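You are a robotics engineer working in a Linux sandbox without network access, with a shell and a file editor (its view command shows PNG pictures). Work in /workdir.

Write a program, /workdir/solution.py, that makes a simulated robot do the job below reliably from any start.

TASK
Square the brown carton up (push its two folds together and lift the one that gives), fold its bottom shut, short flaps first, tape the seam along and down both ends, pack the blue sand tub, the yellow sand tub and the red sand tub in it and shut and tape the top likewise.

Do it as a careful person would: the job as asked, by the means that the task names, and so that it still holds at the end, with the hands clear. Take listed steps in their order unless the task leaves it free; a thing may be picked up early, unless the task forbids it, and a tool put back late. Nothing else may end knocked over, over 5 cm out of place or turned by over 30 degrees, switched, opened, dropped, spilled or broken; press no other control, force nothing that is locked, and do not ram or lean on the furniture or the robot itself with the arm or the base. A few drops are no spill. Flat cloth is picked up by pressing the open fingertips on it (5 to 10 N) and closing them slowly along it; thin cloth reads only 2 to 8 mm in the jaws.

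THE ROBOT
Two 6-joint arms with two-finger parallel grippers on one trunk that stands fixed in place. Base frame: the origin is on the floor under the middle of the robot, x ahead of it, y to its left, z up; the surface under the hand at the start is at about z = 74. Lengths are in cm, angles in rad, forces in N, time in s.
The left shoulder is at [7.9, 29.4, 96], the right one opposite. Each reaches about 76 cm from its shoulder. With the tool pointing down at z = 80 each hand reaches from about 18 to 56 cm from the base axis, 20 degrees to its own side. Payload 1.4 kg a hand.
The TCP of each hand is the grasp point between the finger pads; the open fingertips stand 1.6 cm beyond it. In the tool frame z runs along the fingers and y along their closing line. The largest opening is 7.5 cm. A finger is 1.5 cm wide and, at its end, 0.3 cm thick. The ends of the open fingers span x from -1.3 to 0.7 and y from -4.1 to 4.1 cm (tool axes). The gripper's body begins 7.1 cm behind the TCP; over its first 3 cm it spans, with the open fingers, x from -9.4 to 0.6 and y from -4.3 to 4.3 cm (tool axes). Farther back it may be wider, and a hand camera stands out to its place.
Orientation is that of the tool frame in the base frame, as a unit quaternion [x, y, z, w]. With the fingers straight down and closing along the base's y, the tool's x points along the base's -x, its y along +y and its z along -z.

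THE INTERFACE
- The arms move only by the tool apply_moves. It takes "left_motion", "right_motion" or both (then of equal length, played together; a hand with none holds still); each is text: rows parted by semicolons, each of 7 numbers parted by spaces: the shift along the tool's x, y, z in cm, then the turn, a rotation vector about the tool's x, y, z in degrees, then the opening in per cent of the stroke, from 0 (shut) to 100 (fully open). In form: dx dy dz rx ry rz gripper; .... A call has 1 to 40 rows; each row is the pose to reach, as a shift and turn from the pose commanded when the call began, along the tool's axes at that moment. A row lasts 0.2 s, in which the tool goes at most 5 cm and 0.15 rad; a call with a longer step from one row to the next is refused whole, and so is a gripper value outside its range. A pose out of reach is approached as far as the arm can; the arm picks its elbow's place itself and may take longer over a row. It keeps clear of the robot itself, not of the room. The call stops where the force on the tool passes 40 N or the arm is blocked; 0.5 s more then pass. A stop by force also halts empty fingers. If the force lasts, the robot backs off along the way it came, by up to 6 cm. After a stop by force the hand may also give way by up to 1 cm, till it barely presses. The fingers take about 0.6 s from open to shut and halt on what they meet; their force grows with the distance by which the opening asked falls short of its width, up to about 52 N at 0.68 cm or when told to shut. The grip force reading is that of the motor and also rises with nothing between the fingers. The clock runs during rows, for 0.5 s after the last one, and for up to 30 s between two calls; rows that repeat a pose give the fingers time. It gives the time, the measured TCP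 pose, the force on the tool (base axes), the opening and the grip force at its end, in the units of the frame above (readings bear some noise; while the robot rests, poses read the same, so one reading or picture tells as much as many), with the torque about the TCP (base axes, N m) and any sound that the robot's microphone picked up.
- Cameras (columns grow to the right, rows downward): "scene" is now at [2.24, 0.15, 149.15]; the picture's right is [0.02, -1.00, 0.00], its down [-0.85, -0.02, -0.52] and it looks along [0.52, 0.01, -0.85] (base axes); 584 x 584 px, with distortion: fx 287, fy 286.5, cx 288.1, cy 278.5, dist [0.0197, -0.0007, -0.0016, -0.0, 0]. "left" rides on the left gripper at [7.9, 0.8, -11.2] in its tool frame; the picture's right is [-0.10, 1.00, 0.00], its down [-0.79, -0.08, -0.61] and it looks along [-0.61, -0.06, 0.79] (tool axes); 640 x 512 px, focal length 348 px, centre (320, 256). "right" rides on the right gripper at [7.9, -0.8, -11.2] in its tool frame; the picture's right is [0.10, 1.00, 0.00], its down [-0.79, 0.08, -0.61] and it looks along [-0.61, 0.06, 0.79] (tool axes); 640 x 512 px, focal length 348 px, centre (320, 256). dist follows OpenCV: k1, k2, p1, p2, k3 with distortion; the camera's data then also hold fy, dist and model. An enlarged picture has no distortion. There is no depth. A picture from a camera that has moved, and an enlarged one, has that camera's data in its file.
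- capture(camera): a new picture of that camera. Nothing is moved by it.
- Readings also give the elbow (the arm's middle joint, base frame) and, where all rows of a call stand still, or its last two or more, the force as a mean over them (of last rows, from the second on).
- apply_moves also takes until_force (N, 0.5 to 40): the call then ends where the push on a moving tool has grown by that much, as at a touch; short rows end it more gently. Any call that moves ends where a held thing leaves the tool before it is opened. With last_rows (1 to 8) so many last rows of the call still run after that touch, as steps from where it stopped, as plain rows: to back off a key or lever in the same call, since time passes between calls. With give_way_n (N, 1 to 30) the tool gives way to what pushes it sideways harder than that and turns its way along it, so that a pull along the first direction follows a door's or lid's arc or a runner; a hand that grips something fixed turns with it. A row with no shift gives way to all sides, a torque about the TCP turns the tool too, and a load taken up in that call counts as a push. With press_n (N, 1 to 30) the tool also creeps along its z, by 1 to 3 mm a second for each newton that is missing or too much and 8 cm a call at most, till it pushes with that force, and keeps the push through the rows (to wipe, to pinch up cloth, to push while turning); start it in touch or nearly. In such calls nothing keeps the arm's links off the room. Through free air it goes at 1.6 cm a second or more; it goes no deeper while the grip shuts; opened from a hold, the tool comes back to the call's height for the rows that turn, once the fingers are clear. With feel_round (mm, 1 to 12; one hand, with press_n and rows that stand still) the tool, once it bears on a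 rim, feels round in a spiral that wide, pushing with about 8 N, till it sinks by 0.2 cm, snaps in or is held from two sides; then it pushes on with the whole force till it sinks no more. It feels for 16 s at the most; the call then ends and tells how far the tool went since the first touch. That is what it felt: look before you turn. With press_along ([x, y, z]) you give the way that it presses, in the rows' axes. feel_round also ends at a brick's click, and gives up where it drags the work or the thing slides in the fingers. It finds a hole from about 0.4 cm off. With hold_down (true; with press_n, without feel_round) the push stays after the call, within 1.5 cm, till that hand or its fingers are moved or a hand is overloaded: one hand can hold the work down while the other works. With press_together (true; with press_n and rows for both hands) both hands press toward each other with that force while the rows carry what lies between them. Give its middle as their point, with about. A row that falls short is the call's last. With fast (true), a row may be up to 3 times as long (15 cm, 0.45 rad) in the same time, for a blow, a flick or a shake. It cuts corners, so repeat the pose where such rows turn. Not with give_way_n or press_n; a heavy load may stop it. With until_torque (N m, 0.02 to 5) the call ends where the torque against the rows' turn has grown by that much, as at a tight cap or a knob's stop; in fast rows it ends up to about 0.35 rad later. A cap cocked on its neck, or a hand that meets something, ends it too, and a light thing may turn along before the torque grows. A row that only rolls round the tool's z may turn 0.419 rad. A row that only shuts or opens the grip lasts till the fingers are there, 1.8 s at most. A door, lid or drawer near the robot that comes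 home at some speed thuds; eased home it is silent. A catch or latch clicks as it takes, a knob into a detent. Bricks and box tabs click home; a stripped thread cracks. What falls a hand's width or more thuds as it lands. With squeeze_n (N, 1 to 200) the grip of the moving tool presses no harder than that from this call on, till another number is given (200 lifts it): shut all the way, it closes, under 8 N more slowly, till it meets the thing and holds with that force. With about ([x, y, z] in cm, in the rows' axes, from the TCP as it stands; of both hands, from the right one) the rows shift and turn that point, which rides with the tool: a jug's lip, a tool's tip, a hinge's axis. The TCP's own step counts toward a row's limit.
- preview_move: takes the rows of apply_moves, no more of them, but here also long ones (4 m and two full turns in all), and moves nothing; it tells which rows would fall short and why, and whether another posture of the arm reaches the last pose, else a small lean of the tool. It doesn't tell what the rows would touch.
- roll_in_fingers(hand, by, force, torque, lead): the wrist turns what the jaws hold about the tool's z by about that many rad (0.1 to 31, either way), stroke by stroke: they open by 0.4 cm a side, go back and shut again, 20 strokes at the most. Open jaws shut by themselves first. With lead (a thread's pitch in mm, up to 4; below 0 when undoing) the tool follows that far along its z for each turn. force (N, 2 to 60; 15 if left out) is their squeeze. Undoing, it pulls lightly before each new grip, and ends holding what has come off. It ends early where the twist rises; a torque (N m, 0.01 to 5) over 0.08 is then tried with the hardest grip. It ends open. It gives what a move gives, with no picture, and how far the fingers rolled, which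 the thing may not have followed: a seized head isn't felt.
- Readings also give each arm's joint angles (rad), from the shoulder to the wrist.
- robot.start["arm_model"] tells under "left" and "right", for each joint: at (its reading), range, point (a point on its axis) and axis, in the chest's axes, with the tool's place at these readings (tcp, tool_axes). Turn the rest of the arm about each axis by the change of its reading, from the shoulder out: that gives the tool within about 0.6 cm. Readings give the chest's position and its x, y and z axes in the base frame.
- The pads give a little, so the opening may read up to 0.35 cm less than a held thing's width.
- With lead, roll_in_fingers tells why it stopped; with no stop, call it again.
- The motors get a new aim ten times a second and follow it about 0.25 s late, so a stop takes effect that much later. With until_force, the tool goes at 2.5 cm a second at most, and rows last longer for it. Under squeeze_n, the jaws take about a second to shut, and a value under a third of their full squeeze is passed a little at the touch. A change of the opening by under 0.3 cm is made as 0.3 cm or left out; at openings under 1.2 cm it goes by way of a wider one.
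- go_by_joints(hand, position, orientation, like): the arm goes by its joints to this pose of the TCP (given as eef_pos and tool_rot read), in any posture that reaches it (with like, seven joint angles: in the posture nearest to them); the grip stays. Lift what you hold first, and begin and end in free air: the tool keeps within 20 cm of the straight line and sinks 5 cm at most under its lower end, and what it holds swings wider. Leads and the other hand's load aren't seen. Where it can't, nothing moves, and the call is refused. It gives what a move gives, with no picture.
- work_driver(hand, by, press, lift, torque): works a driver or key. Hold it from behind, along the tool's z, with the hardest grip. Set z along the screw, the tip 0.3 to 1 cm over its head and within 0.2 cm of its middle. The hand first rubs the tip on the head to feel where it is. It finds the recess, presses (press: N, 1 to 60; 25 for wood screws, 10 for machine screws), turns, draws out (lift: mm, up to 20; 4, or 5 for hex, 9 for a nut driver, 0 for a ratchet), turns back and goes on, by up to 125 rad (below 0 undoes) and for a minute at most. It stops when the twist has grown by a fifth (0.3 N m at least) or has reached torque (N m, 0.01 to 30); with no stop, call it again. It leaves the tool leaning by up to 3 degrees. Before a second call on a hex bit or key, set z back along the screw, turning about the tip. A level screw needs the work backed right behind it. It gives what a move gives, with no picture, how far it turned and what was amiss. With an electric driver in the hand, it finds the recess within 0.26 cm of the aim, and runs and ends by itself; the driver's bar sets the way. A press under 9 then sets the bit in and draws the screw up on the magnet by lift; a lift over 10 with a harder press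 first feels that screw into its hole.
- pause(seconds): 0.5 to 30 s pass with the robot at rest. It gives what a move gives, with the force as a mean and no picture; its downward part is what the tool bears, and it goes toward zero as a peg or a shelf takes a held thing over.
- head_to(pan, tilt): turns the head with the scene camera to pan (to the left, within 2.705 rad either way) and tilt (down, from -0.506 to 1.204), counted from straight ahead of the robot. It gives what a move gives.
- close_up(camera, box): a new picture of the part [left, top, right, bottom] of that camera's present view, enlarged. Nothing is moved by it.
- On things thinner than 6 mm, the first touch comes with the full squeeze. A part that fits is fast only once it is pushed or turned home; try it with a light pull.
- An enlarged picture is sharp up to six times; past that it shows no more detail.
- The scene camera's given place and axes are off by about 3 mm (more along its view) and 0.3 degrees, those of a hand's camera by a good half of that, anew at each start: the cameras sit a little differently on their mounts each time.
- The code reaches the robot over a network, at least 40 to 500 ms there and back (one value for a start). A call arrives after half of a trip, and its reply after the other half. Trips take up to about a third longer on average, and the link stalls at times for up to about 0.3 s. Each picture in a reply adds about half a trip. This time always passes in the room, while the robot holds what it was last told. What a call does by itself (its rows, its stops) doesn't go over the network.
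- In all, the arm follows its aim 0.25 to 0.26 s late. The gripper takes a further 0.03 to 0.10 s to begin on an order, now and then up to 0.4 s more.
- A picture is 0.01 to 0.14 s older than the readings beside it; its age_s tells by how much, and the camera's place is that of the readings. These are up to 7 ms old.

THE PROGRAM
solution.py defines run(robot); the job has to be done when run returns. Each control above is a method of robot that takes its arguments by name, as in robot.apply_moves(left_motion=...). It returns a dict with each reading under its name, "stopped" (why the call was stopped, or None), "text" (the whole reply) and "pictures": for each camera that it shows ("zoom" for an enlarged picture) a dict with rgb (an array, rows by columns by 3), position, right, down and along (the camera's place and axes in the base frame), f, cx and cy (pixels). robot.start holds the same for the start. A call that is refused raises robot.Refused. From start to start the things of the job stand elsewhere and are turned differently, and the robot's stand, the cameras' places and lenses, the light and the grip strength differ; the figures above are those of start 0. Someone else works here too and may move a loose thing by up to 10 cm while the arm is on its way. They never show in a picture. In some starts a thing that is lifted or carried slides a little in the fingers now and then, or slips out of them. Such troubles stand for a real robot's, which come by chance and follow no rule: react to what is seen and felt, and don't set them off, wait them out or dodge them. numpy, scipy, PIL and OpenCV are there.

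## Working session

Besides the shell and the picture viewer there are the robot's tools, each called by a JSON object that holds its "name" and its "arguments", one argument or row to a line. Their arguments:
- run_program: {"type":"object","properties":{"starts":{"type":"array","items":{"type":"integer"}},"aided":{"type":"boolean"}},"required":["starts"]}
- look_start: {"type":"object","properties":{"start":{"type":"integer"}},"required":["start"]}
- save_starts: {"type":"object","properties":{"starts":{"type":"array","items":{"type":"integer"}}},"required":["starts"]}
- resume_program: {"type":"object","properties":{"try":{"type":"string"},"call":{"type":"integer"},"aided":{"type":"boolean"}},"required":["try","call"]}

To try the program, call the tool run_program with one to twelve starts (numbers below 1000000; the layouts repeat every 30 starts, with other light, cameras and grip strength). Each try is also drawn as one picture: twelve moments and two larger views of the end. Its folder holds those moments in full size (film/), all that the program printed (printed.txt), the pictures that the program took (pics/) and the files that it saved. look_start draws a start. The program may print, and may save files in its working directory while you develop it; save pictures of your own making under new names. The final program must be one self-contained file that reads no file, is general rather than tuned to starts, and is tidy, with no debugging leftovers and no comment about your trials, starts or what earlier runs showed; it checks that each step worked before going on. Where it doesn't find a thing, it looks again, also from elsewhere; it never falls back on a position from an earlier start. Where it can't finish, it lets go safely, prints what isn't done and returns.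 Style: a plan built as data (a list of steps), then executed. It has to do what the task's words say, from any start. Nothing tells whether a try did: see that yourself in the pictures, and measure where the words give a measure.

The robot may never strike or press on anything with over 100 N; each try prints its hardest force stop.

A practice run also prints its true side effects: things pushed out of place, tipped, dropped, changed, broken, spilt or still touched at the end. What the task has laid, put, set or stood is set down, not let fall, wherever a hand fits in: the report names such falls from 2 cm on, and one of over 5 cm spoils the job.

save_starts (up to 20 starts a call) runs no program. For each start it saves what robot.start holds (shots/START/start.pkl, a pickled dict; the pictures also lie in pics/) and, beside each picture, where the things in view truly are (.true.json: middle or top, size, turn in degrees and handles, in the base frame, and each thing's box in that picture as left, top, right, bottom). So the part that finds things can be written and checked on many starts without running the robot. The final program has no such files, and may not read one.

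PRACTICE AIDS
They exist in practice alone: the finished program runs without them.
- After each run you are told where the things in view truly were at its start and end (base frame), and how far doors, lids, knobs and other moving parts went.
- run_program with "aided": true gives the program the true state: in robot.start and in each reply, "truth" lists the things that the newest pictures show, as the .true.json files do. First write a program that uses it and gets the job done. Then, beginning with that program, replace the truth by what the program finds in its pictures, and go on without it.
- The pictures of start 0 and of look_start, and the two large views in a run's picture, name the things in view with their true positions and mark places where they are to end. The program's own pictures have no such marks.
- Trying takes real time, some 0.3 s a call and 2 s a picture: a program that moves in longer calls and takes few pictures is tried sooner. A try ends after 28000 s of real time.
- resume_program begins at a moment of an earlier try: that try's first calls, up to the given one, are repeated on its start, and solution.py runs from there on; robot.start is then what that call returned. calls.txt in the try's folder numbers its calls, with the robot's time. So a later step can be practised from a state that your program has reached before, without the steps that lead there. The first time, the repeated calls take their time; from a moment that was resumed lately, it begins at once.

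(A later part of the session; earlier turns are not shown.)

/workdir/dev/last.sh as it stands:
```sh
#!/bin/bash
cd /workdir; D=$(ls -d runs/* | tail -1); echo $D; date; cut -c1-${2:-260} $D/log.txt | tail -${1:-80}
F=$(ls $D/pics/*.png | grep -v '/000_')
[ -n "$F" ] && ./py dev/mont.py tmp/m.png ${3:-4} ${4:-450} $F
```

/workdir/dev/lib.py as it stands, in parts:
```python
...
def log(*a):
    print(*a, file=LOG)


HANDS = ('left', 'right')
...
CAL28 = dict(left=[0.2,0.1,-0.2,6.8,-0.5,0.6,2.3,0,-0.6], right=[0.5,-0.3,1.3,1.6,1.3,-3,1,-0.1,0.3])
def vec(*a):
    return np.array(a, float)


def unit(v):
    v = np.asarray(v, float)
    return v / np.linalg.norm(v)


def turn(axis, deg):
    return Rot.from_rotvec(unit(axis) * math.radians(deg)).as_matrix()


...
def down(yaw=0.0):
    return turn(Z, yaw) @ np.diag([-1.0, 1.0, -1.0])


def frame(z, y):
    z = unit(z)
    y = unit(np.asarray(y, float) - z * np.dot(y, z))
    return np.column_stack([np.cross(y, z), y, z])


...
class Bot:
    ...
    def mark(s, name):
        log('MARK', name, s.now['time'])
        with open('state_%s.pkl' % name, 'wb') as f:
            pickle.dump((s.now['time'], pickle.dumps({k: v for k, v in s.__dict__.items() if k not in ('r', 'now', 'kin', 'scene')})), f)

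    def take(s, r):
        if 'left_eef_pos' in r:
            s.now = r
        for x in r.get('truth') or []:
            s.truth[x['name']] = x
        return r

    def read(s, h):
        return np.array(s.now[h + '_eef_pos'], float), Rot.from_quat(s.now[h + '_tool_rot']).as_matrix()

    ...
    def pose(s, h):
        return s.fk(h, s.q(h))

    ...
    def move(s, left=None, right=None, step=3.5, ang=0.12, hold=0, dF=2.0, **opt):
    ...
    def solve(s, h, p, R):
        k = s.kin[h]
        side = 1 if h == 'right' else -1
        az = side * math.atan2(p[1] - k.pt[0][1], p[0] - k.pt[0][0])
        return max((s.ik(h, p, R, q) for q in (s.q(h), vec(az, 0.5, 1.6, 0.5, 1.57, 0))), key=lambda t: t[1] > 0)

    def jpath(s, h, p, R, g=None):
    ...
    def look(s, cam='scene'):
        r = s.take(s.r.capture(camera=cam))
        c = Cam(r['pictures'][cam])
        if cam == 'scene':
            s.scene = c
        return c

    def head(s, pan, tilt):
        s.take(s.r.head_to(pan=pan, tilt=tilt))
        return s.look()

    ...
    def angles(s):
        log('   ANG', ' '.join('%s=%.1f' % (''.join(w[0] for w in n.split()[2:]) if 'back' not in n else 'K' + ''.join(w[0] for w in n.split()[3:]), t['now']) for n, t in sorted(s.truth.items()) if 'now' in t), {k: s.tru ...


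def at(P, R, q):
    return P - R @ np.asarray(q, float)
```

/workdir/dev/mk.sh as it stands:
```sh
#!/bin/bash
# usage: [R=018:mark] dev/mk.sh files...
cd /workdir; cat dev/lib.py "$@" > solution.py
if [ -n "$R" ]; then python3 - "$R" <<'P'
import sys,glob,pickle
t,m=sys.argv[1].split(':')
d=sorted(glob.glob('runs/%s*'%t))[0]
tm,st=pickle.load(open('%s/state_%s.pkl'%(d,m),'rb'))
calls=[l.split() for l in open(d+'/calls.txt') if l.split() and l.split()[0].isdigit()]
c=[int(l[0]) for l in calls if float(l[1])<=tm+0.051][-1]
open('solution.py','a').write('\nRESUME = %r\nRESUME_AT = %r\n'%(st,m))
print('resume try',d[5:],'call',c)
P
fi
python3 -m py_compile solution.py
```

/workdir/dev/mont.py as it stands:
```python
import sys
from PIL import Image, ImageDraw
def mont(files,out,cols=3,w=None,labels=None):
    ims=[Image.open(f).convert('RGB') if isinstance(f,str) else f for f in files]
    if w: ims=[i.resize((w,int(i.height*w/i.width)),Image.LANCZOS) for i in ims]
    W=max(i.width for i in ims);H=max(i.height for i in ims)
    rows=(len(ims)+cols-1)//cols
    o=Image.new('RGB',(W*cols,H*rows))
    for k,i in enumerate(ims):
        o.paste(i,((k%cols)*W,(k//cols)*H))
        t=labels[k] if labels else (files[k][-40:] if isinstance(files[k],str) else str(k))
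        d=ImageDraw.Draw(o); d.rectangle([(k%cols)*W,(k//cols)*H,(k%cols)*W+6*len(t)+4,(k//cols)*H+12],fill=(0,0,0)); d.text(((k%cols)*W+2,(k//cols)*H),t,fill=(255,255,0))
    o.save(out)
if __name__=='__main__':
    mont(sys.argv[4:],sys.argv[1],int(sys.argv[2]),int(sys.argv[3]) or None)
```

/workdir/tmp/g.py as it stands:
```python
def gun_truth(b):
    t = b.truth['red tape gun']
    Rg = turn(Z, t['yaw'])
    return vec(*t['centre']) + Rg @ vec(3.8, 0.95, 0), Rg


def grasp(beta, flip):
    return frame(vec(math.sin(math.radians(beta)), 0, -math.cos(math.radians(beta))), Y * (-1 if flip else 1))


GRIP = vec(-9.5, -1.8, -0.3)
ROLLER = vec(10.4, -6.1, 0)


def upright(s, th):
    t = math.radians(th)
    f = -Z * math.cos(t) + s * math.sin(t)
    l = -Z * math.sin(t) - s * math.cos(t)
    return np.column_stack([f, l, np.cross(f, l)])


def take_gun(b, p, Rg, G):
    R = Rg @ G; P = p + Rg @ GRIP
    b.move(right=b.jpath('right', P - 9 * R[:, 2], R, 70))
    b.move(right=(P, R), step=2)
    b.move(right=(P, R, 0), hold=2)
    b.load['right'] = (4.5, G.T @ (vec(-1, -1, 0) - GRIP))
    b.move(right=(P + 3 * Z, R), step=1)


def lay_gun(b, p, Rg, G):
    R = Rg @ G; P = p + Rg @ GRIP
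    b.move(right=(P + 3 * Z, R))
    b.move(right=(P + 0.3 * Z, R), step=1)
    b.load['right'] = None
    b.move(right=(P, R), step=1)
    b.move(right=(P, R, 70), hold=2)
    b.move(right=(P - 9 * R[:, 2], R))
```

{"name": "resume_program", "arguments": {
  "try": "018_start28",
  "call": 18,
  "aided": true
}}

```text
start 28: the program ran to its end; ended at 77 s after 19 calls; force stops 0; side effects: tape gun is still touched; picture: runs/019_start28/film.png
truly, at the start (base frame, cm): brown carton middle [51.5, -16.0, 74.2], turned -90.0 degrees; blue sand tub middle [49.5, 13.7, 76.5], turned -109.0 degrees; brown carton inside top [47.0, -16.0, 81.8], turned -90.0 degrees; yellow sand tub middle [52.3, 4.3, 76.5], turned -71.0 degrees; red sand tub middle [58.5, 12.0, 76.5], turned -102.0 degrees; brown carton left bottom flap middle [43.0, -12.5, 74.8], turned to 0.0 degrees (shut 90.0, open 0.0); brown carton front bottom flap middle [42.6, -16.0, 74.2], turned to 0.0 degrees (shut 90.0, open 0.0); brown carton back bottom flap middle [42.6, -31.0, 75.1], turned to 0.0 degrees (shut 90.0, open 0.0); brown carton left wall middle [51.5, -12.5, 74.8], turned to 2.0 degrees (shut 90.0, open 0.0); brown carton back wall middle [51.5, -31.0, 75.1], turned to 178.0 degrees (shut 90.0, open 0.0); brown carton left top flap middle [60.0, -12.5, 74.8], turned to 0.0 degrees (shut 90.0, open 0.0); brown carton front top flap middle [60.4, -16.0, 74.2], turned to 0.0 degrees (shut 90.0, open 0.0); folded yellow t-shirt middle [51.8, 35.8, 77.1], turned -89.0 degrees; folded yellow t-shirt middle [52.9, 35.1, 75.0], turned -91.0 degrees; brown carton back top flap middle [60.4, -31.0, 75.1], turned to 0.0 degrees (shut 90.0, open 0.0); order tray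 middle [53.5, 9.0, 74.6], turned -90.0 degrees
truly, at the end (base frame, cm): brown carton inside top [46.7, -15.6, 81.8], turned -88.0 degrees; yellow sand tub middle [52.3, 4.3, 76.5], turned -71.0 degrees; red tape gun middle [52.1, -40.1, 85.7], turned 89.0 degrees; brown carton left bottom flap middle [42.6, -12.2, 74.8], turned to 0.0 degrees (shut 90.0, open 0.0); brown carton left wall middle [51.1, -12.0, 74.8], turned to 2.0 degrees (shut 90.0, open 0.0); brown carton front bottom flap middle [42.3, -15.7, 74.2], turned to 0.0 degrees (shut 90.0, open 0.0); brown carton left top flap middle [59.5, -11.7, 74.8], turned to 0.0 degrees (shut 90.0, open 0.0); brown carton back wall middle [51.6, -30.5, 75.1], turned to 178.0 degrees (shut 90.0, open 0.0); order tray middle [53.5, 9.0, 74.6], turned -90.0 degrees; brown carton back top flap middle [60.5, -30.2, 75.1], turned to 0.1 degrees (shut 90.0, open 0.0); brown carton front top flap middle [60.0, -15.2, 74.2], turned to 0.0 degrees (shut 90.0, open 0.0); brown carton back bottom flap middle [42.7, -30.7, 75.1], turned to 0.0 degrees (shut 90.0, open 0.0); green fabric paint middle [78.0, -37.0, 77.9], turned -90.0 degrees; tea towel middle [52.7, -73.9, 76.1], its own corners [[41.5, -74.5, 74.1], [50.6, -78.7, 74.1], [65.5, -76.2, 74.1], [51.2, -76.6, 79.9]], 20% lying open; folded yellow t-shirt middle [51.8, 35.8, 77.1], turned -89.0 degrees; folded yellow t-shirt middle [52.9, 35.1, 75.0], turned -91.0 degrees
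truly, parts that move: brown carton left bottom flap turns from 90 (shut) to 0 (open) degrees: 0 at the start, 0 to 0 on the way, 0 at the end; brown carton front bottom flap turns from 90 (shut) to 0 (open) degrees: 0 at the start, 0 to 0 on the way, 0 at the end; brown carton back bottom flap turns from 90 (shut) to 0 (open) degrees: 0 at the start, 0 to 0 on the way, 0 at the end; brown carton left wall turns from 90 (shut) to 0 (open) degrees: 2 at the start, 2 to 2 on the way, 2 at the end; brown carton back wall turns from 90 (shut) to 0 (open) degrees: 178 at the start, 178 to 178 on the way, 178 at the end; brown carton left top flap turns from 90 (shut) to 0 (open) degrees: 0 at the start, 0 to 0 on the way, 0 at the end; brown carton front top flap turns from 90 (shut) to 0 (open) degrees: 0 at the start, 0 to 0 on the way, 0 at the end; brown carton back top flap turns from 90 (shut) to 0 (open) degrees: 0 at the start, 0 to 0.1 on the way, 0.1 at the end
```

```bash
cd /workdir && dev/last.sh 30 250 3 500 | sed 's/Kbf.*lw/lw/'; ./py dev/mont.py tmp/m.png 3 520 $(ls -d runs/* | tail -1)/pics/*zoom.png
```

```text
runs/019_start28
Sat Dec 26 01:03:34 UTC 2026
t45 l goal [45. -6. 87.] err [0.3 0.1 0.2] [0. 0. 0.] F [-0.  0.  2.] w 7.5
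MARK obs 45.1
t46 r goal [ 52.3 -29.8  98.4] err [ 0.  -0.   0.4] [ 0. -1.  0.] F [ 1.  1. -2.] w 2.18
t49 r goal [ 52.3 -29.8  95.4] err [-0.6 -0.3 -1. ] [-2.  3. -0.] F [-0. -0.  5.] w 2.18
   ANG lw=2.0 {'centre': [51.2, -15.5, 74.6], 'yaw': -88.0, 'tilt': 2}
t52 r goal [ 52.3 -22.8  95.4] err [-1.1 -1.4 -1.4] [-6.  5. -1.] F [ 1. -1.  4.] w 2.18
t54 r goal [ 52.3 -20.8  97.4] err [ 0.2  0.1 -0.2] [-0.  0.  0.] F [-0. -0. -4.] w 2.18
   ANG lw=2.0 {'centre': [51.2, -15.5, 74.2], 'yaw': -88.0, 'tilt': 0}
t58 r goal [ 52.3 -43.7  97.9] err [-0.1 -0.1  0.4] [ 0. -1. -0.] F [-1.  1. -0.] w 2.18
t61 r goal [ 52.3 -43.7  94.9] err [-0.5  0.4 -0.6] [ 3.  2. -1.] F [ 0. -0.  6.] w 2.18
   ANG lw=2.0 {'centre': [51.2, -15.5, 74.2], 'yaw': -88.0, 'tilt': 0}
t63 r goal [ 52.3 -36.7  94.9] err [-0.1  0.  -0.3] [ 3.  1. -1.] F [ 2. -2.  4.] w 2.18
t65 r goal [ 52.3 -34.7  96.9] err [-0.  -0.1  0.1] [ 0. -0. -0.] F [ 1. -1. -8.] w 2.18
   ANG lw=2.0 {'centre': [51.2, -15.5, 74.2], 'yaw': -88.0, 'tilt': 0}
t69 r goal [ 52.3 -50.9  92.8] err [0.1 0.3 0. ] [ 0. -0.  0.] F [-3.  2. -2.] w 2.18
t72 r goal [ 52.3 -50.9  89.8] err [-0.9  1.1 -1.5] [ 7.  5. -1.] F [ 0. -0.  4.] w 2.18
   ANG lw=2.0 {'centre': [51.2, -15.5, 74.2], 'yaw': -88.0, 'tilt': 0}
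t74 r goal [ 52.3 -43.9  89.8] err [-0.7  0.4 -1. ] [ 6.  3. -0.] F [ 2. -2.  1.] w 2.18
t76 r goal [ 52.3 -41.9  91.8] err [-0.  -0.1 -0.3] [1. 0. 0.] F [ 1. -1. -5.] w 2.18
   ANG lw=2.0 {'centre': [51.2, -15.5, 74.2], 'yaw': -88.0, 'tilt': 0}
```

View /workdir/tmp/m.png

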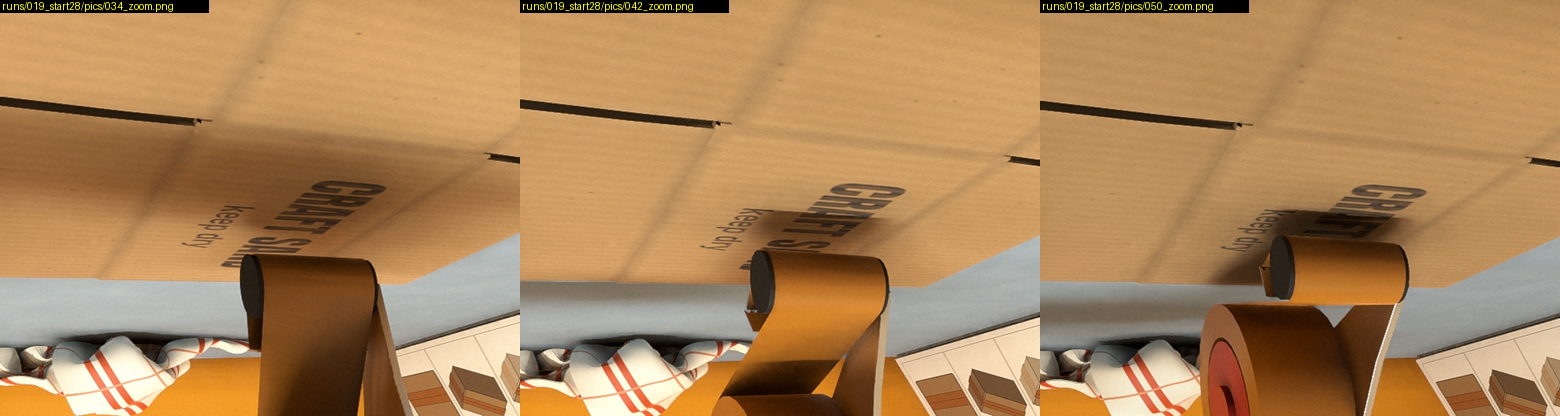

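```bash
cd /workdir
cat > tmp/c.py <<'E'
def carton_truth(b):
    b.truth = {}
    b.look()
    T = b.truth
    g = lambda n: T.get('brown carton' + n)
    w = -unit(next(t['axis'] for n, t in T.items() if n.endswith('wall')))
    u = unit(next(vec(*g(n)['axis']) * k for n, k in ((' front bottom flap', -1), (' back bottom flap', 1), (' front top flap', 1), (' back top flap', -1)) if g(n)))
    n = np.cross(u, w)
    a = next(t['now'] if 'back' not in k else 180 - t['now'] for k, t in T.items() if k.endswith('wall'))
    d = math.cos(math.radians(a)) * u + math.sin(math.radians(a)) * n
    if g(''):
        C = vec(*g('')['centre']) + 0.175 * n + 7.5 * d
    else:
        C = vec(*g(' back wall')['centre']) - 0.175 * n - 7.5 * d
    log('CARTON', np.round(C, 1), np.round(u, 2), np.round(w, 2), a)
    b.angles()
    return C, u, w, n, a


def heading(v):
    return math.degrees(math.atan2(v[1], v[0]))


def cs(a):
    return math.cos(math.radians(a)), math.sin(math.radians(a))


TIP = vec(-0.3, 0, 1.6)


def park(b, *hands):
    P = dict(left=(vec(25, 30, 98), down(10) @ turn(Y, -20)), right=(vec(22, -48, 98), down(-35)))
    for h in hands:
        b.move(**{h: b.jpath(h, *P[h])})


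def square(b):
    C, u, w, n, a = carton_truth(b)
    O = C - 7.5 * u; O[2] = 74
    yaw = heading(w)
    RL = turn(u, 40) @ down(yaw - 90); RR = turn(w, 40) @ turn(u, 15) @ down(yaw)
    tipR = vec(0, -3.75, 1.6)
    PL = O + 1.5 * u - 14.5 * w; PR = O + 27.2 * u - 3 * w
    b.move(left=(at(PL + 10 * Z, RL, TIP), RL, 0), right=(at(PR + 8 * Z, RR, tipR), RR, 100))
    b.move(left=(at(PL - 0.5 * Z, RL, TIP), RL), right=(at(PR - 0.3 * Z, RR, tipR), RR), step=1.5)
    p, R = b.pose('left'); z0 = (p + R @ TIP)[2] - 74
    b.move(left=(at(PL + (z0 + 0.7) * Z, RL, TIP), RL), step=1.5)
    PL = PL + 2.8 * w
    b.move(left=(at(PL + (z0 + 0.6) * Z, RL, TIP), RL), step=0.7)
    b.move(left=(at(PL + (z0 + 0.3) * Z, RL, TIP), RL, 0, -10 * Z))
    PR = O + 25.5 * u - 3 * w
    b.move(right=(at(PR + 0.3 * Z, RR, tipR), RR, 100, -4 * u), step=0.7)
    H = O + 11 * u + 0.5 * Z - 3 * w
    def arc(a, r=14.5, F=4):
        d = cs(a)[0] * u + cs(a)[1] * Z
        return (at(H + r * d, RR, vec(0, -3.75, 1.2)), RR, 100, -F * d * max(0, 1 - a / 90))
    b.move(right=[arc(a) for a in range(5, 91, 5)] + [arc(a, 13.5) for a in range(95, 138, 6)], step=1.5)
    b.angles()
    b.take(b.r.pause(seconds=6))
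    b.move(right=[arc(a, 13.5, 0) for a in range(130, 65, -10)])
    b.move(left=[(None, None, None, 0 * Z), (at(PL - 5 * w + 6 * Z, RL, TIP), RL)], right=(b.aim['right'][0] + 4 * Z + 4 * u,))
    park(b, 'left', 'right')


def stand(b, goal):
    C, u, w, n, a = carton_truth(b)
    H = C - 5.1 * w + 7.675 * n + 7.5 * cs(a)[0] * u
    def pinch(H, lean, u, r=5.5):
        w = np.cross(Z, u)
        z = cs(lean)[1] * w - cs(lean)[0] * Z
        R = frame(z, np.cross(z, u) * FLIP)
        return H - r * z, R
    FLIP = 1
    if b.solve('right', *pinch(H, 50, u))[1] < 0.05: FLIP = -1
    log('flip', FLIP, b.solve('right', *pinch(H, 50, u)))
    p, R = pinch(H, 50, u)
    p0 = H - 6 * w + 1.0 * Z
    b.move(right=b.jpath('right', p0 - 6 * w + 2 * Z, R, 100))
    b.move(right=(p0, R), step=2)
    b.move(right=(p, R, 0), step=0.7, hold=3); b.angles()
    u2, w2 = -Y, X
    E = goal - 7.85 * w2
    def hinge(phi):
        c, s = cs(phi)
        return E + (15.5 * s - 17.75 * c) * w2 + (17.75 * s + 15.5 * c) * Z
    b.move(right=[pinch(H + 6 * Z, 45, u), pinch(hinge(65) + 2 * Z, 22, u2)], step=2); b.angles()
    b.look()
    b.move(right=[pinch(hinge(p) - 0.5 * Z, l, u2) for p, l in ((65, 22), (72, 22), (80, 23), (90, 25))], step=1.5); b.angles()
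    b.move(right=(None, None, 60), hold=1)
    b.move(right=(b.aim['right'][0] - 5 * b.aim['right'][1][:, 2],))
    park(b, 'right')
    carton_truth(b)
E
cat > tmp/e.py <<'E'
def run(robot):
    b = Bot(robot, CAL28)
    b.head(-0.4, 1.0)
    square(b); b.mark('sq')
    stand(b, vec(48, -22, 74)); b.mark('st')
E
dev/mk.sh tmp/g.py tmp/c.py tmp/e.py
```

```text
(no output)
```

{"name": "run_program", "arguments": {
  "starts": [28],
  "aided": true
}}

```text
start 28: the program ran to its end; ended at 66 s after 26 calls; force stops 0; side effects: sand carton left bottom is still touched; picture: runs/020_start28/film.png
truly, at the start (base frame, cm): brown carton middle [51.5, -16.0, 74.2], turned -90.0 degrees; blue sand tub middle [49.5, 13.7, 76.5], turned -109.0 degrees; brown carton inside top [47.0, -16.0, 81.8], turned -90.0 degrees; yellow sand tub middle [52.3, 4.3, 76.5], turned -71.0 degrees; red sand tub middle [58.5, 12.0, 76.5], turned -102.0 degrees; brown carton left bottom flap middle [43.0, -12.5, 74.8], turned to 0.0 degrees (shut 90.0, open 0.0); brown carton front bottom flap middle [42.6, -16.0, 74.2], turned to 0.0 degrees (shut 90.0, open 0.0); brown carton back bottom flap middle [42.6, -31.0, 75.1], turned to 0.0 degrees (shut 90.0, open 0.0); brown carton left wall middle [51.5, -12.5, 74.8], turned to 2.0 degrees (shut 90.0, open 0.0); brown carton back wall middle [51.5, -31.0, 75.1], turned to 178.0 degrees (shut 90.0, open 0.0); brown carton left top flap middle [60.0, -12.5, 74.8], turned to 0.0 degrees (shut 90.0, open 0.0); brown carton front top flap middle [60.4, -16.0, 74.2], turned to 0.0 degrees (shut 90.0, open 0.0); folded yellow t-shirt middle [51.8, 35.8, 77.1], turned -89.0 degrees; folded yellow t-shirt middle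 [52.9, 35.1, 75.0], turned -91.0 degrees; brown carton back top flap middle [60.4, -31.0, 75.1], turned to 0.0 degrees (shut 90.0, open 0.0); order tray middle [53.5, 9.0, 74.6], turned -90.0 degrees
truly, at the end (base frame, cm): brown carton middle [33.3, -26.5, 74.1], turned -56.0 degrees; blue sand tub middle [49.5, 13.7, 76.5], turned -109.0 degrees; yellow sand tub middle [52.3, 4.3, 76.5], turned -71.0 degrees; red sand tub middle [58.5, 12.0, 76.5], turned -102.0 degrees; brown carton back bottom flap middle [24.9, -35.8, 86.4], turned to 3.4 degrees (shut 90.0, open 0.0); brown carton right bottom flap middle [32.2, -42.7, 81.3], turned to -1.3 degrees (shut 90.0, open 0.0); brown carton back wall middle [31.7, -30.6, 88.8], turned to 109.6 degrees (shut 90.0, open 0.0); brown carton right wall middle [38.7, -37.7, 83.4], turned to 70.4 degrees (shut 90.0, open 0.0); brown carton back top flap middle [38.6, -25.4, 91.0], turned to 0.1 degrees (shut 90.0, open 0.0); brown carton right top flap middle [45.3, -32.7, 85.5], turned to 0.0 degrees (shut 90.0, open 0.0); brown carton front bottom flap middle [26.5, -31.7, 71.9], turned to -0.1 degrees (shut 90.0, open 0.0); brown carton left bottom flap middle [19.7, -24.4, 77.4], turned to 0.5 degrees (shut 90.0, open 0.0); brown carton left wall middle [26.3, -19.5, 79.6], turned to 70.4 degrees (shut 90.0, open 0.0); folded yellow t-shirt middle [51.8, 35.8, 77.1], turned -89.0 degrees; folded yellow t-shirt middle [52.9, 35.1, 75.0], turned -91.0 degrees; brown carton front top flap middle [40.2, -21.4, 76.4], turned to 1.3 degrees (shut 90.0, open 0.0)
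truly, parts that move: brown carton left bottom flap turns from 90 (shut) to 0 (open) degrees: 0 at the start, 0 to 0.5 on the way, 0.5 at the end; brown carton front bottom flap turns from 90 (shut) to 0 (open) degrees: 0 at the start, -0.1 to 0.2 on the way, -0.1 at the end; brown carton back bottom flap turns from 90 (shut) to 0 (open) degrees: 0 at the start, -30.4 to 24.5 on the way, 3.4 at the end; brown carton left wall turns from 90 (shut) to 0 (open) degrees: 2 at the start, 2 to 135 on the way, 70.4 at the end; brown carton back wall turns from 90 (shut) to 0 (open) degrees: 178 at the start, 45 to 178 on the way, 109.6 at the end; brown carton left top flap turns from 90 (shut) to 0 (open) degrees: 0 at the start, 0 to 0 on the way, 0 at the end; brown carton front top flap turns from 90 (shut) to 0 (open) degrees: 0 at the start, 0 to 9.1 on the way, 1.3 at the end; brown carton back top flap turns from 90 (shut) to 0 (open) degrees: 0 at the start, 0 to 0.1 on the way, 0.1 at the end
```

```bash
cd /workdir && dev/last.sh 30 200 3 450
```

```text
runs/020_start28
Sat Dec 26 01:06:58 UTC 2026
t10 l goal [ 36.  -17.2  76.4] err [ 0.   0.1 -0.1] [0. 0. 0.] F [-2.  4. -0.] w 0.0
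t12 l goal [ 38.8 -17.2  76.3] err [-0.3 -0.3  0.2] [-0.  0. -0.] F [-2.  4.  0.] w 0.0
t14 l goal [ 38.8 -17.2  76. ] err [-0.6 -0.5 -0.4] [-1.  1. -0.] F [-2.  3. 11.] w 0.0
t16 r goal [ 48.1 -39.6  77.9] err [ 0.2 -0.   0.3] [ 1. -0. -0.] F [-2. -2.  0.] w 7.5
t23 r goal [ 48.2 -15.   87. ] err [ 0.4 -0.9  0.5] [-1. -0. -1.] F [-0. -5.  7.] w 7.5
   ANG Kbf=0.0 Ktf=0.0 Kw=45.0 fbf=-0.0 ftf=0.0 lbf=0.0 ltf=0.0 lw=135.0 {'centre': [52.1, -15.7, 74.2], 'yaw': -91.0, 'tilt': 0}
t32 r goal [ 48.2 -29.5  90.5] err [-0.  -0.1 -0.1] [-0.  0. -0.] F [-5.  2. -1.] w 7.5
t35 l goal [ 33.8 -17.2  81.2] err [-0.  -0.1 -0.1] [-0.  0. -0.] F [  3. -14.  -2.] w 0.0
t35 r goal [ 48.2 -33.5  94.5] err [-0.1 -0.   0. ] [-0.  0.  0.] F [-2.  1.  1.] w 7.5
t40 l goal [25. 30. 98.] err [0.1 0.1 0.1] [ 0.  0. -0.] F [ 2. -1.  3.] w 0.0
t43 r goal [ 22. -48.  98.] err [ 0.3 -0.2  0. ] [-0. -0.  0.] F [ 2. -1.  2.] w 7.5
MARK sq 42.8
CARTON [ 54.4 -14.4  81.9] [-0.2  -0.98  0.  ] [ 0.98 -0.2  -0.  ] 90.4
   ANG Kbf=-0.2 lbf=0.0 rbf=-0.0 rw=90.4 {'centre': [54.4, -14.5, 74.2], 'yaw': -101.0, 'tilt': 0}
flip 1 (array([ 0.73226789,  0.29771783,  1.98032779,  0.20695103,  2.21643597,
       -0.79430093]), np.float64(0.8902540273537047))
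t48 r goal [ 37.7 -11.   92.5] err [0.1 0.1 0. ] [ 0.  0. -0.] F [-0. -2.  2.] w 7.5
t50 r goal [ 43.5 -12.2  90.5] err [-0.  0. -0.] [-0.  0.  0.] F [-3. -2.  0.] w 7.5
t52 r goal [ 45.3 -12.5  93.1] err [ 0.6 -0.   1.5] [ 0. -3. -1.] F [-2.  1.  1.] w 0.28
   ANG Kbf=-30.4 Ktf=0.0 Kw=92.3 fbf=0.2 ftf=5.0 lbf=0.0 ltf=-0.0 lw=87.7 rbf=-0.0 rtf=-0.0 rw=87.7 {'centre': [55.1, -14.3, 74.6], 'yaw': -103.0, 'tilt': 5}
t55 r goal [ 44.6 -22.  103.7] err [ 0.1  0.3 -0. ] [ 1. -1. -0.] F [-2.  0. -1.] w 0.25
   ANG Kbf=-16.0 Ktf=0.0 Kw=102.2 fbf=0.2 ftf=2.4 lbf=0.0 ltf=-0.0 lw=77.8 rbf=-0.0 rtf=-0.0 rw=77.8 {'centre': [39.1, -18.6, 83.7], 'yaw': -91.0, 'tilt': 51}
t58 r goal [ 53.3 -22.   96.2] err [1.7 0.2 3. ] [ 1. -7. -0.] F [-2. -2.  4.] w 0.25
   ANG Kbf=24.5 Ktf=0.0 Kw=102.2 fbf=0.2 ftf=9.1 lbf=0.0 ltf=-0.0 lw=77.8 rbf=-2.6 rtf=0.0 rw=77.8 {'centre': [44.6, -18.6, 86.3], 'yaw': -91.0, 'tilt': 83}
t60 r goal [ 53.3 -22.   96.2] err [0.7 0.1 1.7] [ 0. -3. -0.] F [-1. -0.  2.] w 4.45
t61 r goal [ 51.2 -22.  100.8] err [ 0.1 -0.2 -0.4] [-0.  0. -0.] F [-4. -4. -5.] w 4.45
t66 r goal [ 22. -48.  98.] err [ 0.   0.1 -0.2] [0. 0. 0.] F [0. 1. 0.] w 4.45
CARTON [ 32.5 -28.5  81.4] [ 0.55 -0.81  0.18] [0.78 0.58 0.25] 70.4
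   ANG Kbf=3.4 Ktf=0.1 Kw=109.6 fbf=-0.1 ftf=1.3 lbf=0.5 ltf=0.0 lw=70.4 rbf=-1.3 {'centre': [33.3, -26.5, 74.1], 'yaw': -56.0, 'tilt': 18}
MARK st 65.7
```

```bash
cd /workdir && D=runs/020_start28; ls $D/film; ./py dev/mont.py tmp/m.png 3 440 $(ls $D/film/* | sed -n '8,12p') $(ls $D/pics/*scene.png | tail -2 | head -1)
```

```text
00_0s.png
01_2s.png
02_9s.png
03_16s.png
04_23s.png
05_30s.png
06_43s.png
07_48s.png
08_55s.png
09_55s.png
10_66s.png
11_66s.png
```

View /workdir/tmp/m.png

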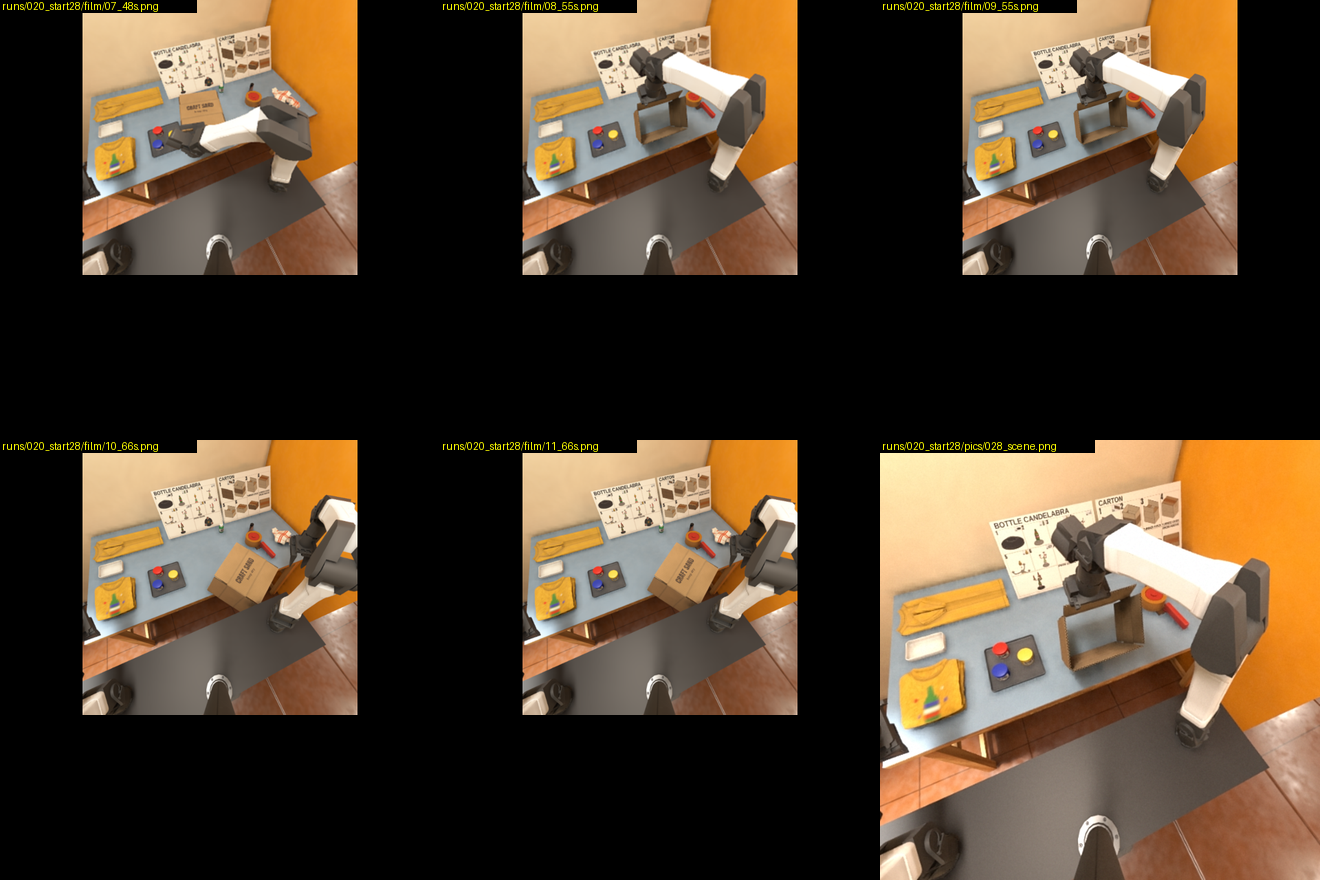

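```bash
cd /workdir
python3 - <<'E'
s=open('/workdir/tmp/c.py').read()
s=s.replace("pinch(H, 50, u)","pinch(H, 60, u)")
s=s.replace("""    b.move(right=(p0, R), step=2)
    b.move(right=(p, R, 0), step=0.7, hold=3); b.angles()""","""    b.move(right=[(p0, R), (p, R)], step=2)
    b.move(right=(p, R, 0), hold=1); b.angles()""")
s=s.replace("""[pinch(H + 6 * Z, 45, u), pinch(hinge(65) + 2 * Z, 22, u2)]""","""[pinch(H + 6 * Z, 60, u), pinch(hinge(55) + 3 * Z - 2 * w2, 20, u2)]""")
s=s.replace("""[pinch(hinge(p) - 0.5 * Z, l, u2) for p, l in ((65, 22), (72, 22), (80, 23), (90, 25))]""","""[pinch(hinge(p) - 0.3 * Z - 2 * w2, l, u2) for p, l in ((55, 20), (65, 20), (75, 20), (83, 22), (90, 25))] + [pinch(hinge(90), 25, u2)]""")
s=s.replace("""    b.move(right=(b.aim['right'][0] - 5 * b.aim['right'][1][:, 2],))
""","""    b.move(right=[(b.aim['right'][0] - 5 * b.aim['right'][1][:, 2],), (goal + vec(0, -5, 31), turn(u2, 40) @ turn(u2, -25) @ b.aim['right'][1]), (goal + vec(-5, -22, 30),)])
""")
s=s.replace("""    b.look()
    b.move(right=[pinch(hinge(p)""","""    b.move(right=[pinch(hinge(p)""")
s+='''

def upright_truth(b):
    C, u, w, n, a = carton_truth(b)
    u = unit(vec(*u[:2], 0))
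    if u[1] > 0: u = -u
    return C + 5.05 * Z, u, np.cross(Z, u)


def short_flaps(b):
    T, u, n = upright_truth(b)
    yaw = heading(n)
    R = dict(left=turn(n, -30) @ down(yaw - 90), right=turn(n, 30) @ turn(u, 10) @ down(yaw + 90))
    def tip(h, a, r=5.3):
        i = u if h == 'left' else -u
        c, s = cs(a)
        P = T - 11.18 * i + r * (s * i + c * Z) + 0.9 * (s * Z - c * i) + (n if h == 'right' else 0)
        return at(P, R[h], TIP), R[h], 0
    for h in HANDS:
        b.move(**{h: b.jpath(h, *tip(h, -50, 9))})
    b.move(**{h: [tip(h, -25, 5.5)] + [tip(h, a) for a in range(0, 91, 10)] for h in HANDS}, step=2); b.angles()
    b.look()
    b.move(**{h: [tip(h, a, 4.8) for a in range(100, 136, 7)] for h in HANDS}, step=2); b.angles()
    b.take(b.r.pause(seconds=6))
    b.move(**{h: [tip(h, 90, 4), tip(h, 30, 6), tip(h, -5, 10)] for h in HANDS}); b.angles()
    b.look()


def long_flaps(b):
    T, u, n = upright_truth(b)
    yaw = heading(n)
    R = dict(left=turn(n, -45) @ down(yaw - 90), right=turn(n, 45) @ turn(u, 20) @ down(yaw + 90))
    def tip(h, a, r=5.0, du=4.0):
        i = n if h == 'left' else -n
        c, s = cs(a)
        P = T - 7.68 * i + r * (s * i + c * Z) + 0.7 * (s * Z - c * i) + du * (-u if h == 'left' else u)
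        return at(P, R[h], TIP), R[h], 0
    b.move(**{h: [tip(h, -15, 10, 15), tip(h, -30, 6.5, 13), tip(h, -25, 5.5)] for h in HANDS})
    b.move(**{h: [tip(h, a) for a in range(0, 96, 12)] + [tip(h, 97, 4.5)] for h in HANDS}, step=2); b.angles()
    b.look()
    P = T - 6.5 * u
    b.move(left=[(at(P - 5 * n + 3.5 * Z, R['left'], TIP), None, 100), (at(P - n + 3 * Z, R['left'], TIP),), (at(P + 0.3 * Z, R['left'], TIP),), (None, None, None, -5 * Z)], step=1.5); b.angles()
    b.move(right=[(b.aim['right'][0] + 4 * Z + 4 * u,), (b.aim['right'][0] + 5 * Z + 16 * u - 5 * n,)])
    park(b, 'right')
    upright_truth(b)
'''
open('/workdir/tmp/c.py','w').write(s)
E
cat > tmp/e.py <<'E'
def run(robot):
    b = Bot(robot, CAL28)
    stand(b, vec(48, -22, 74)); b.mark('st')
    short_flaps(b); b.mark('sf')
    long_flaps(b); b.mark('lf')
E
R=020:sq dev/mk.sh tmp/g.py tmp/c.py tmp/e.py
```

```text
resume try 020_start28 call 15
```

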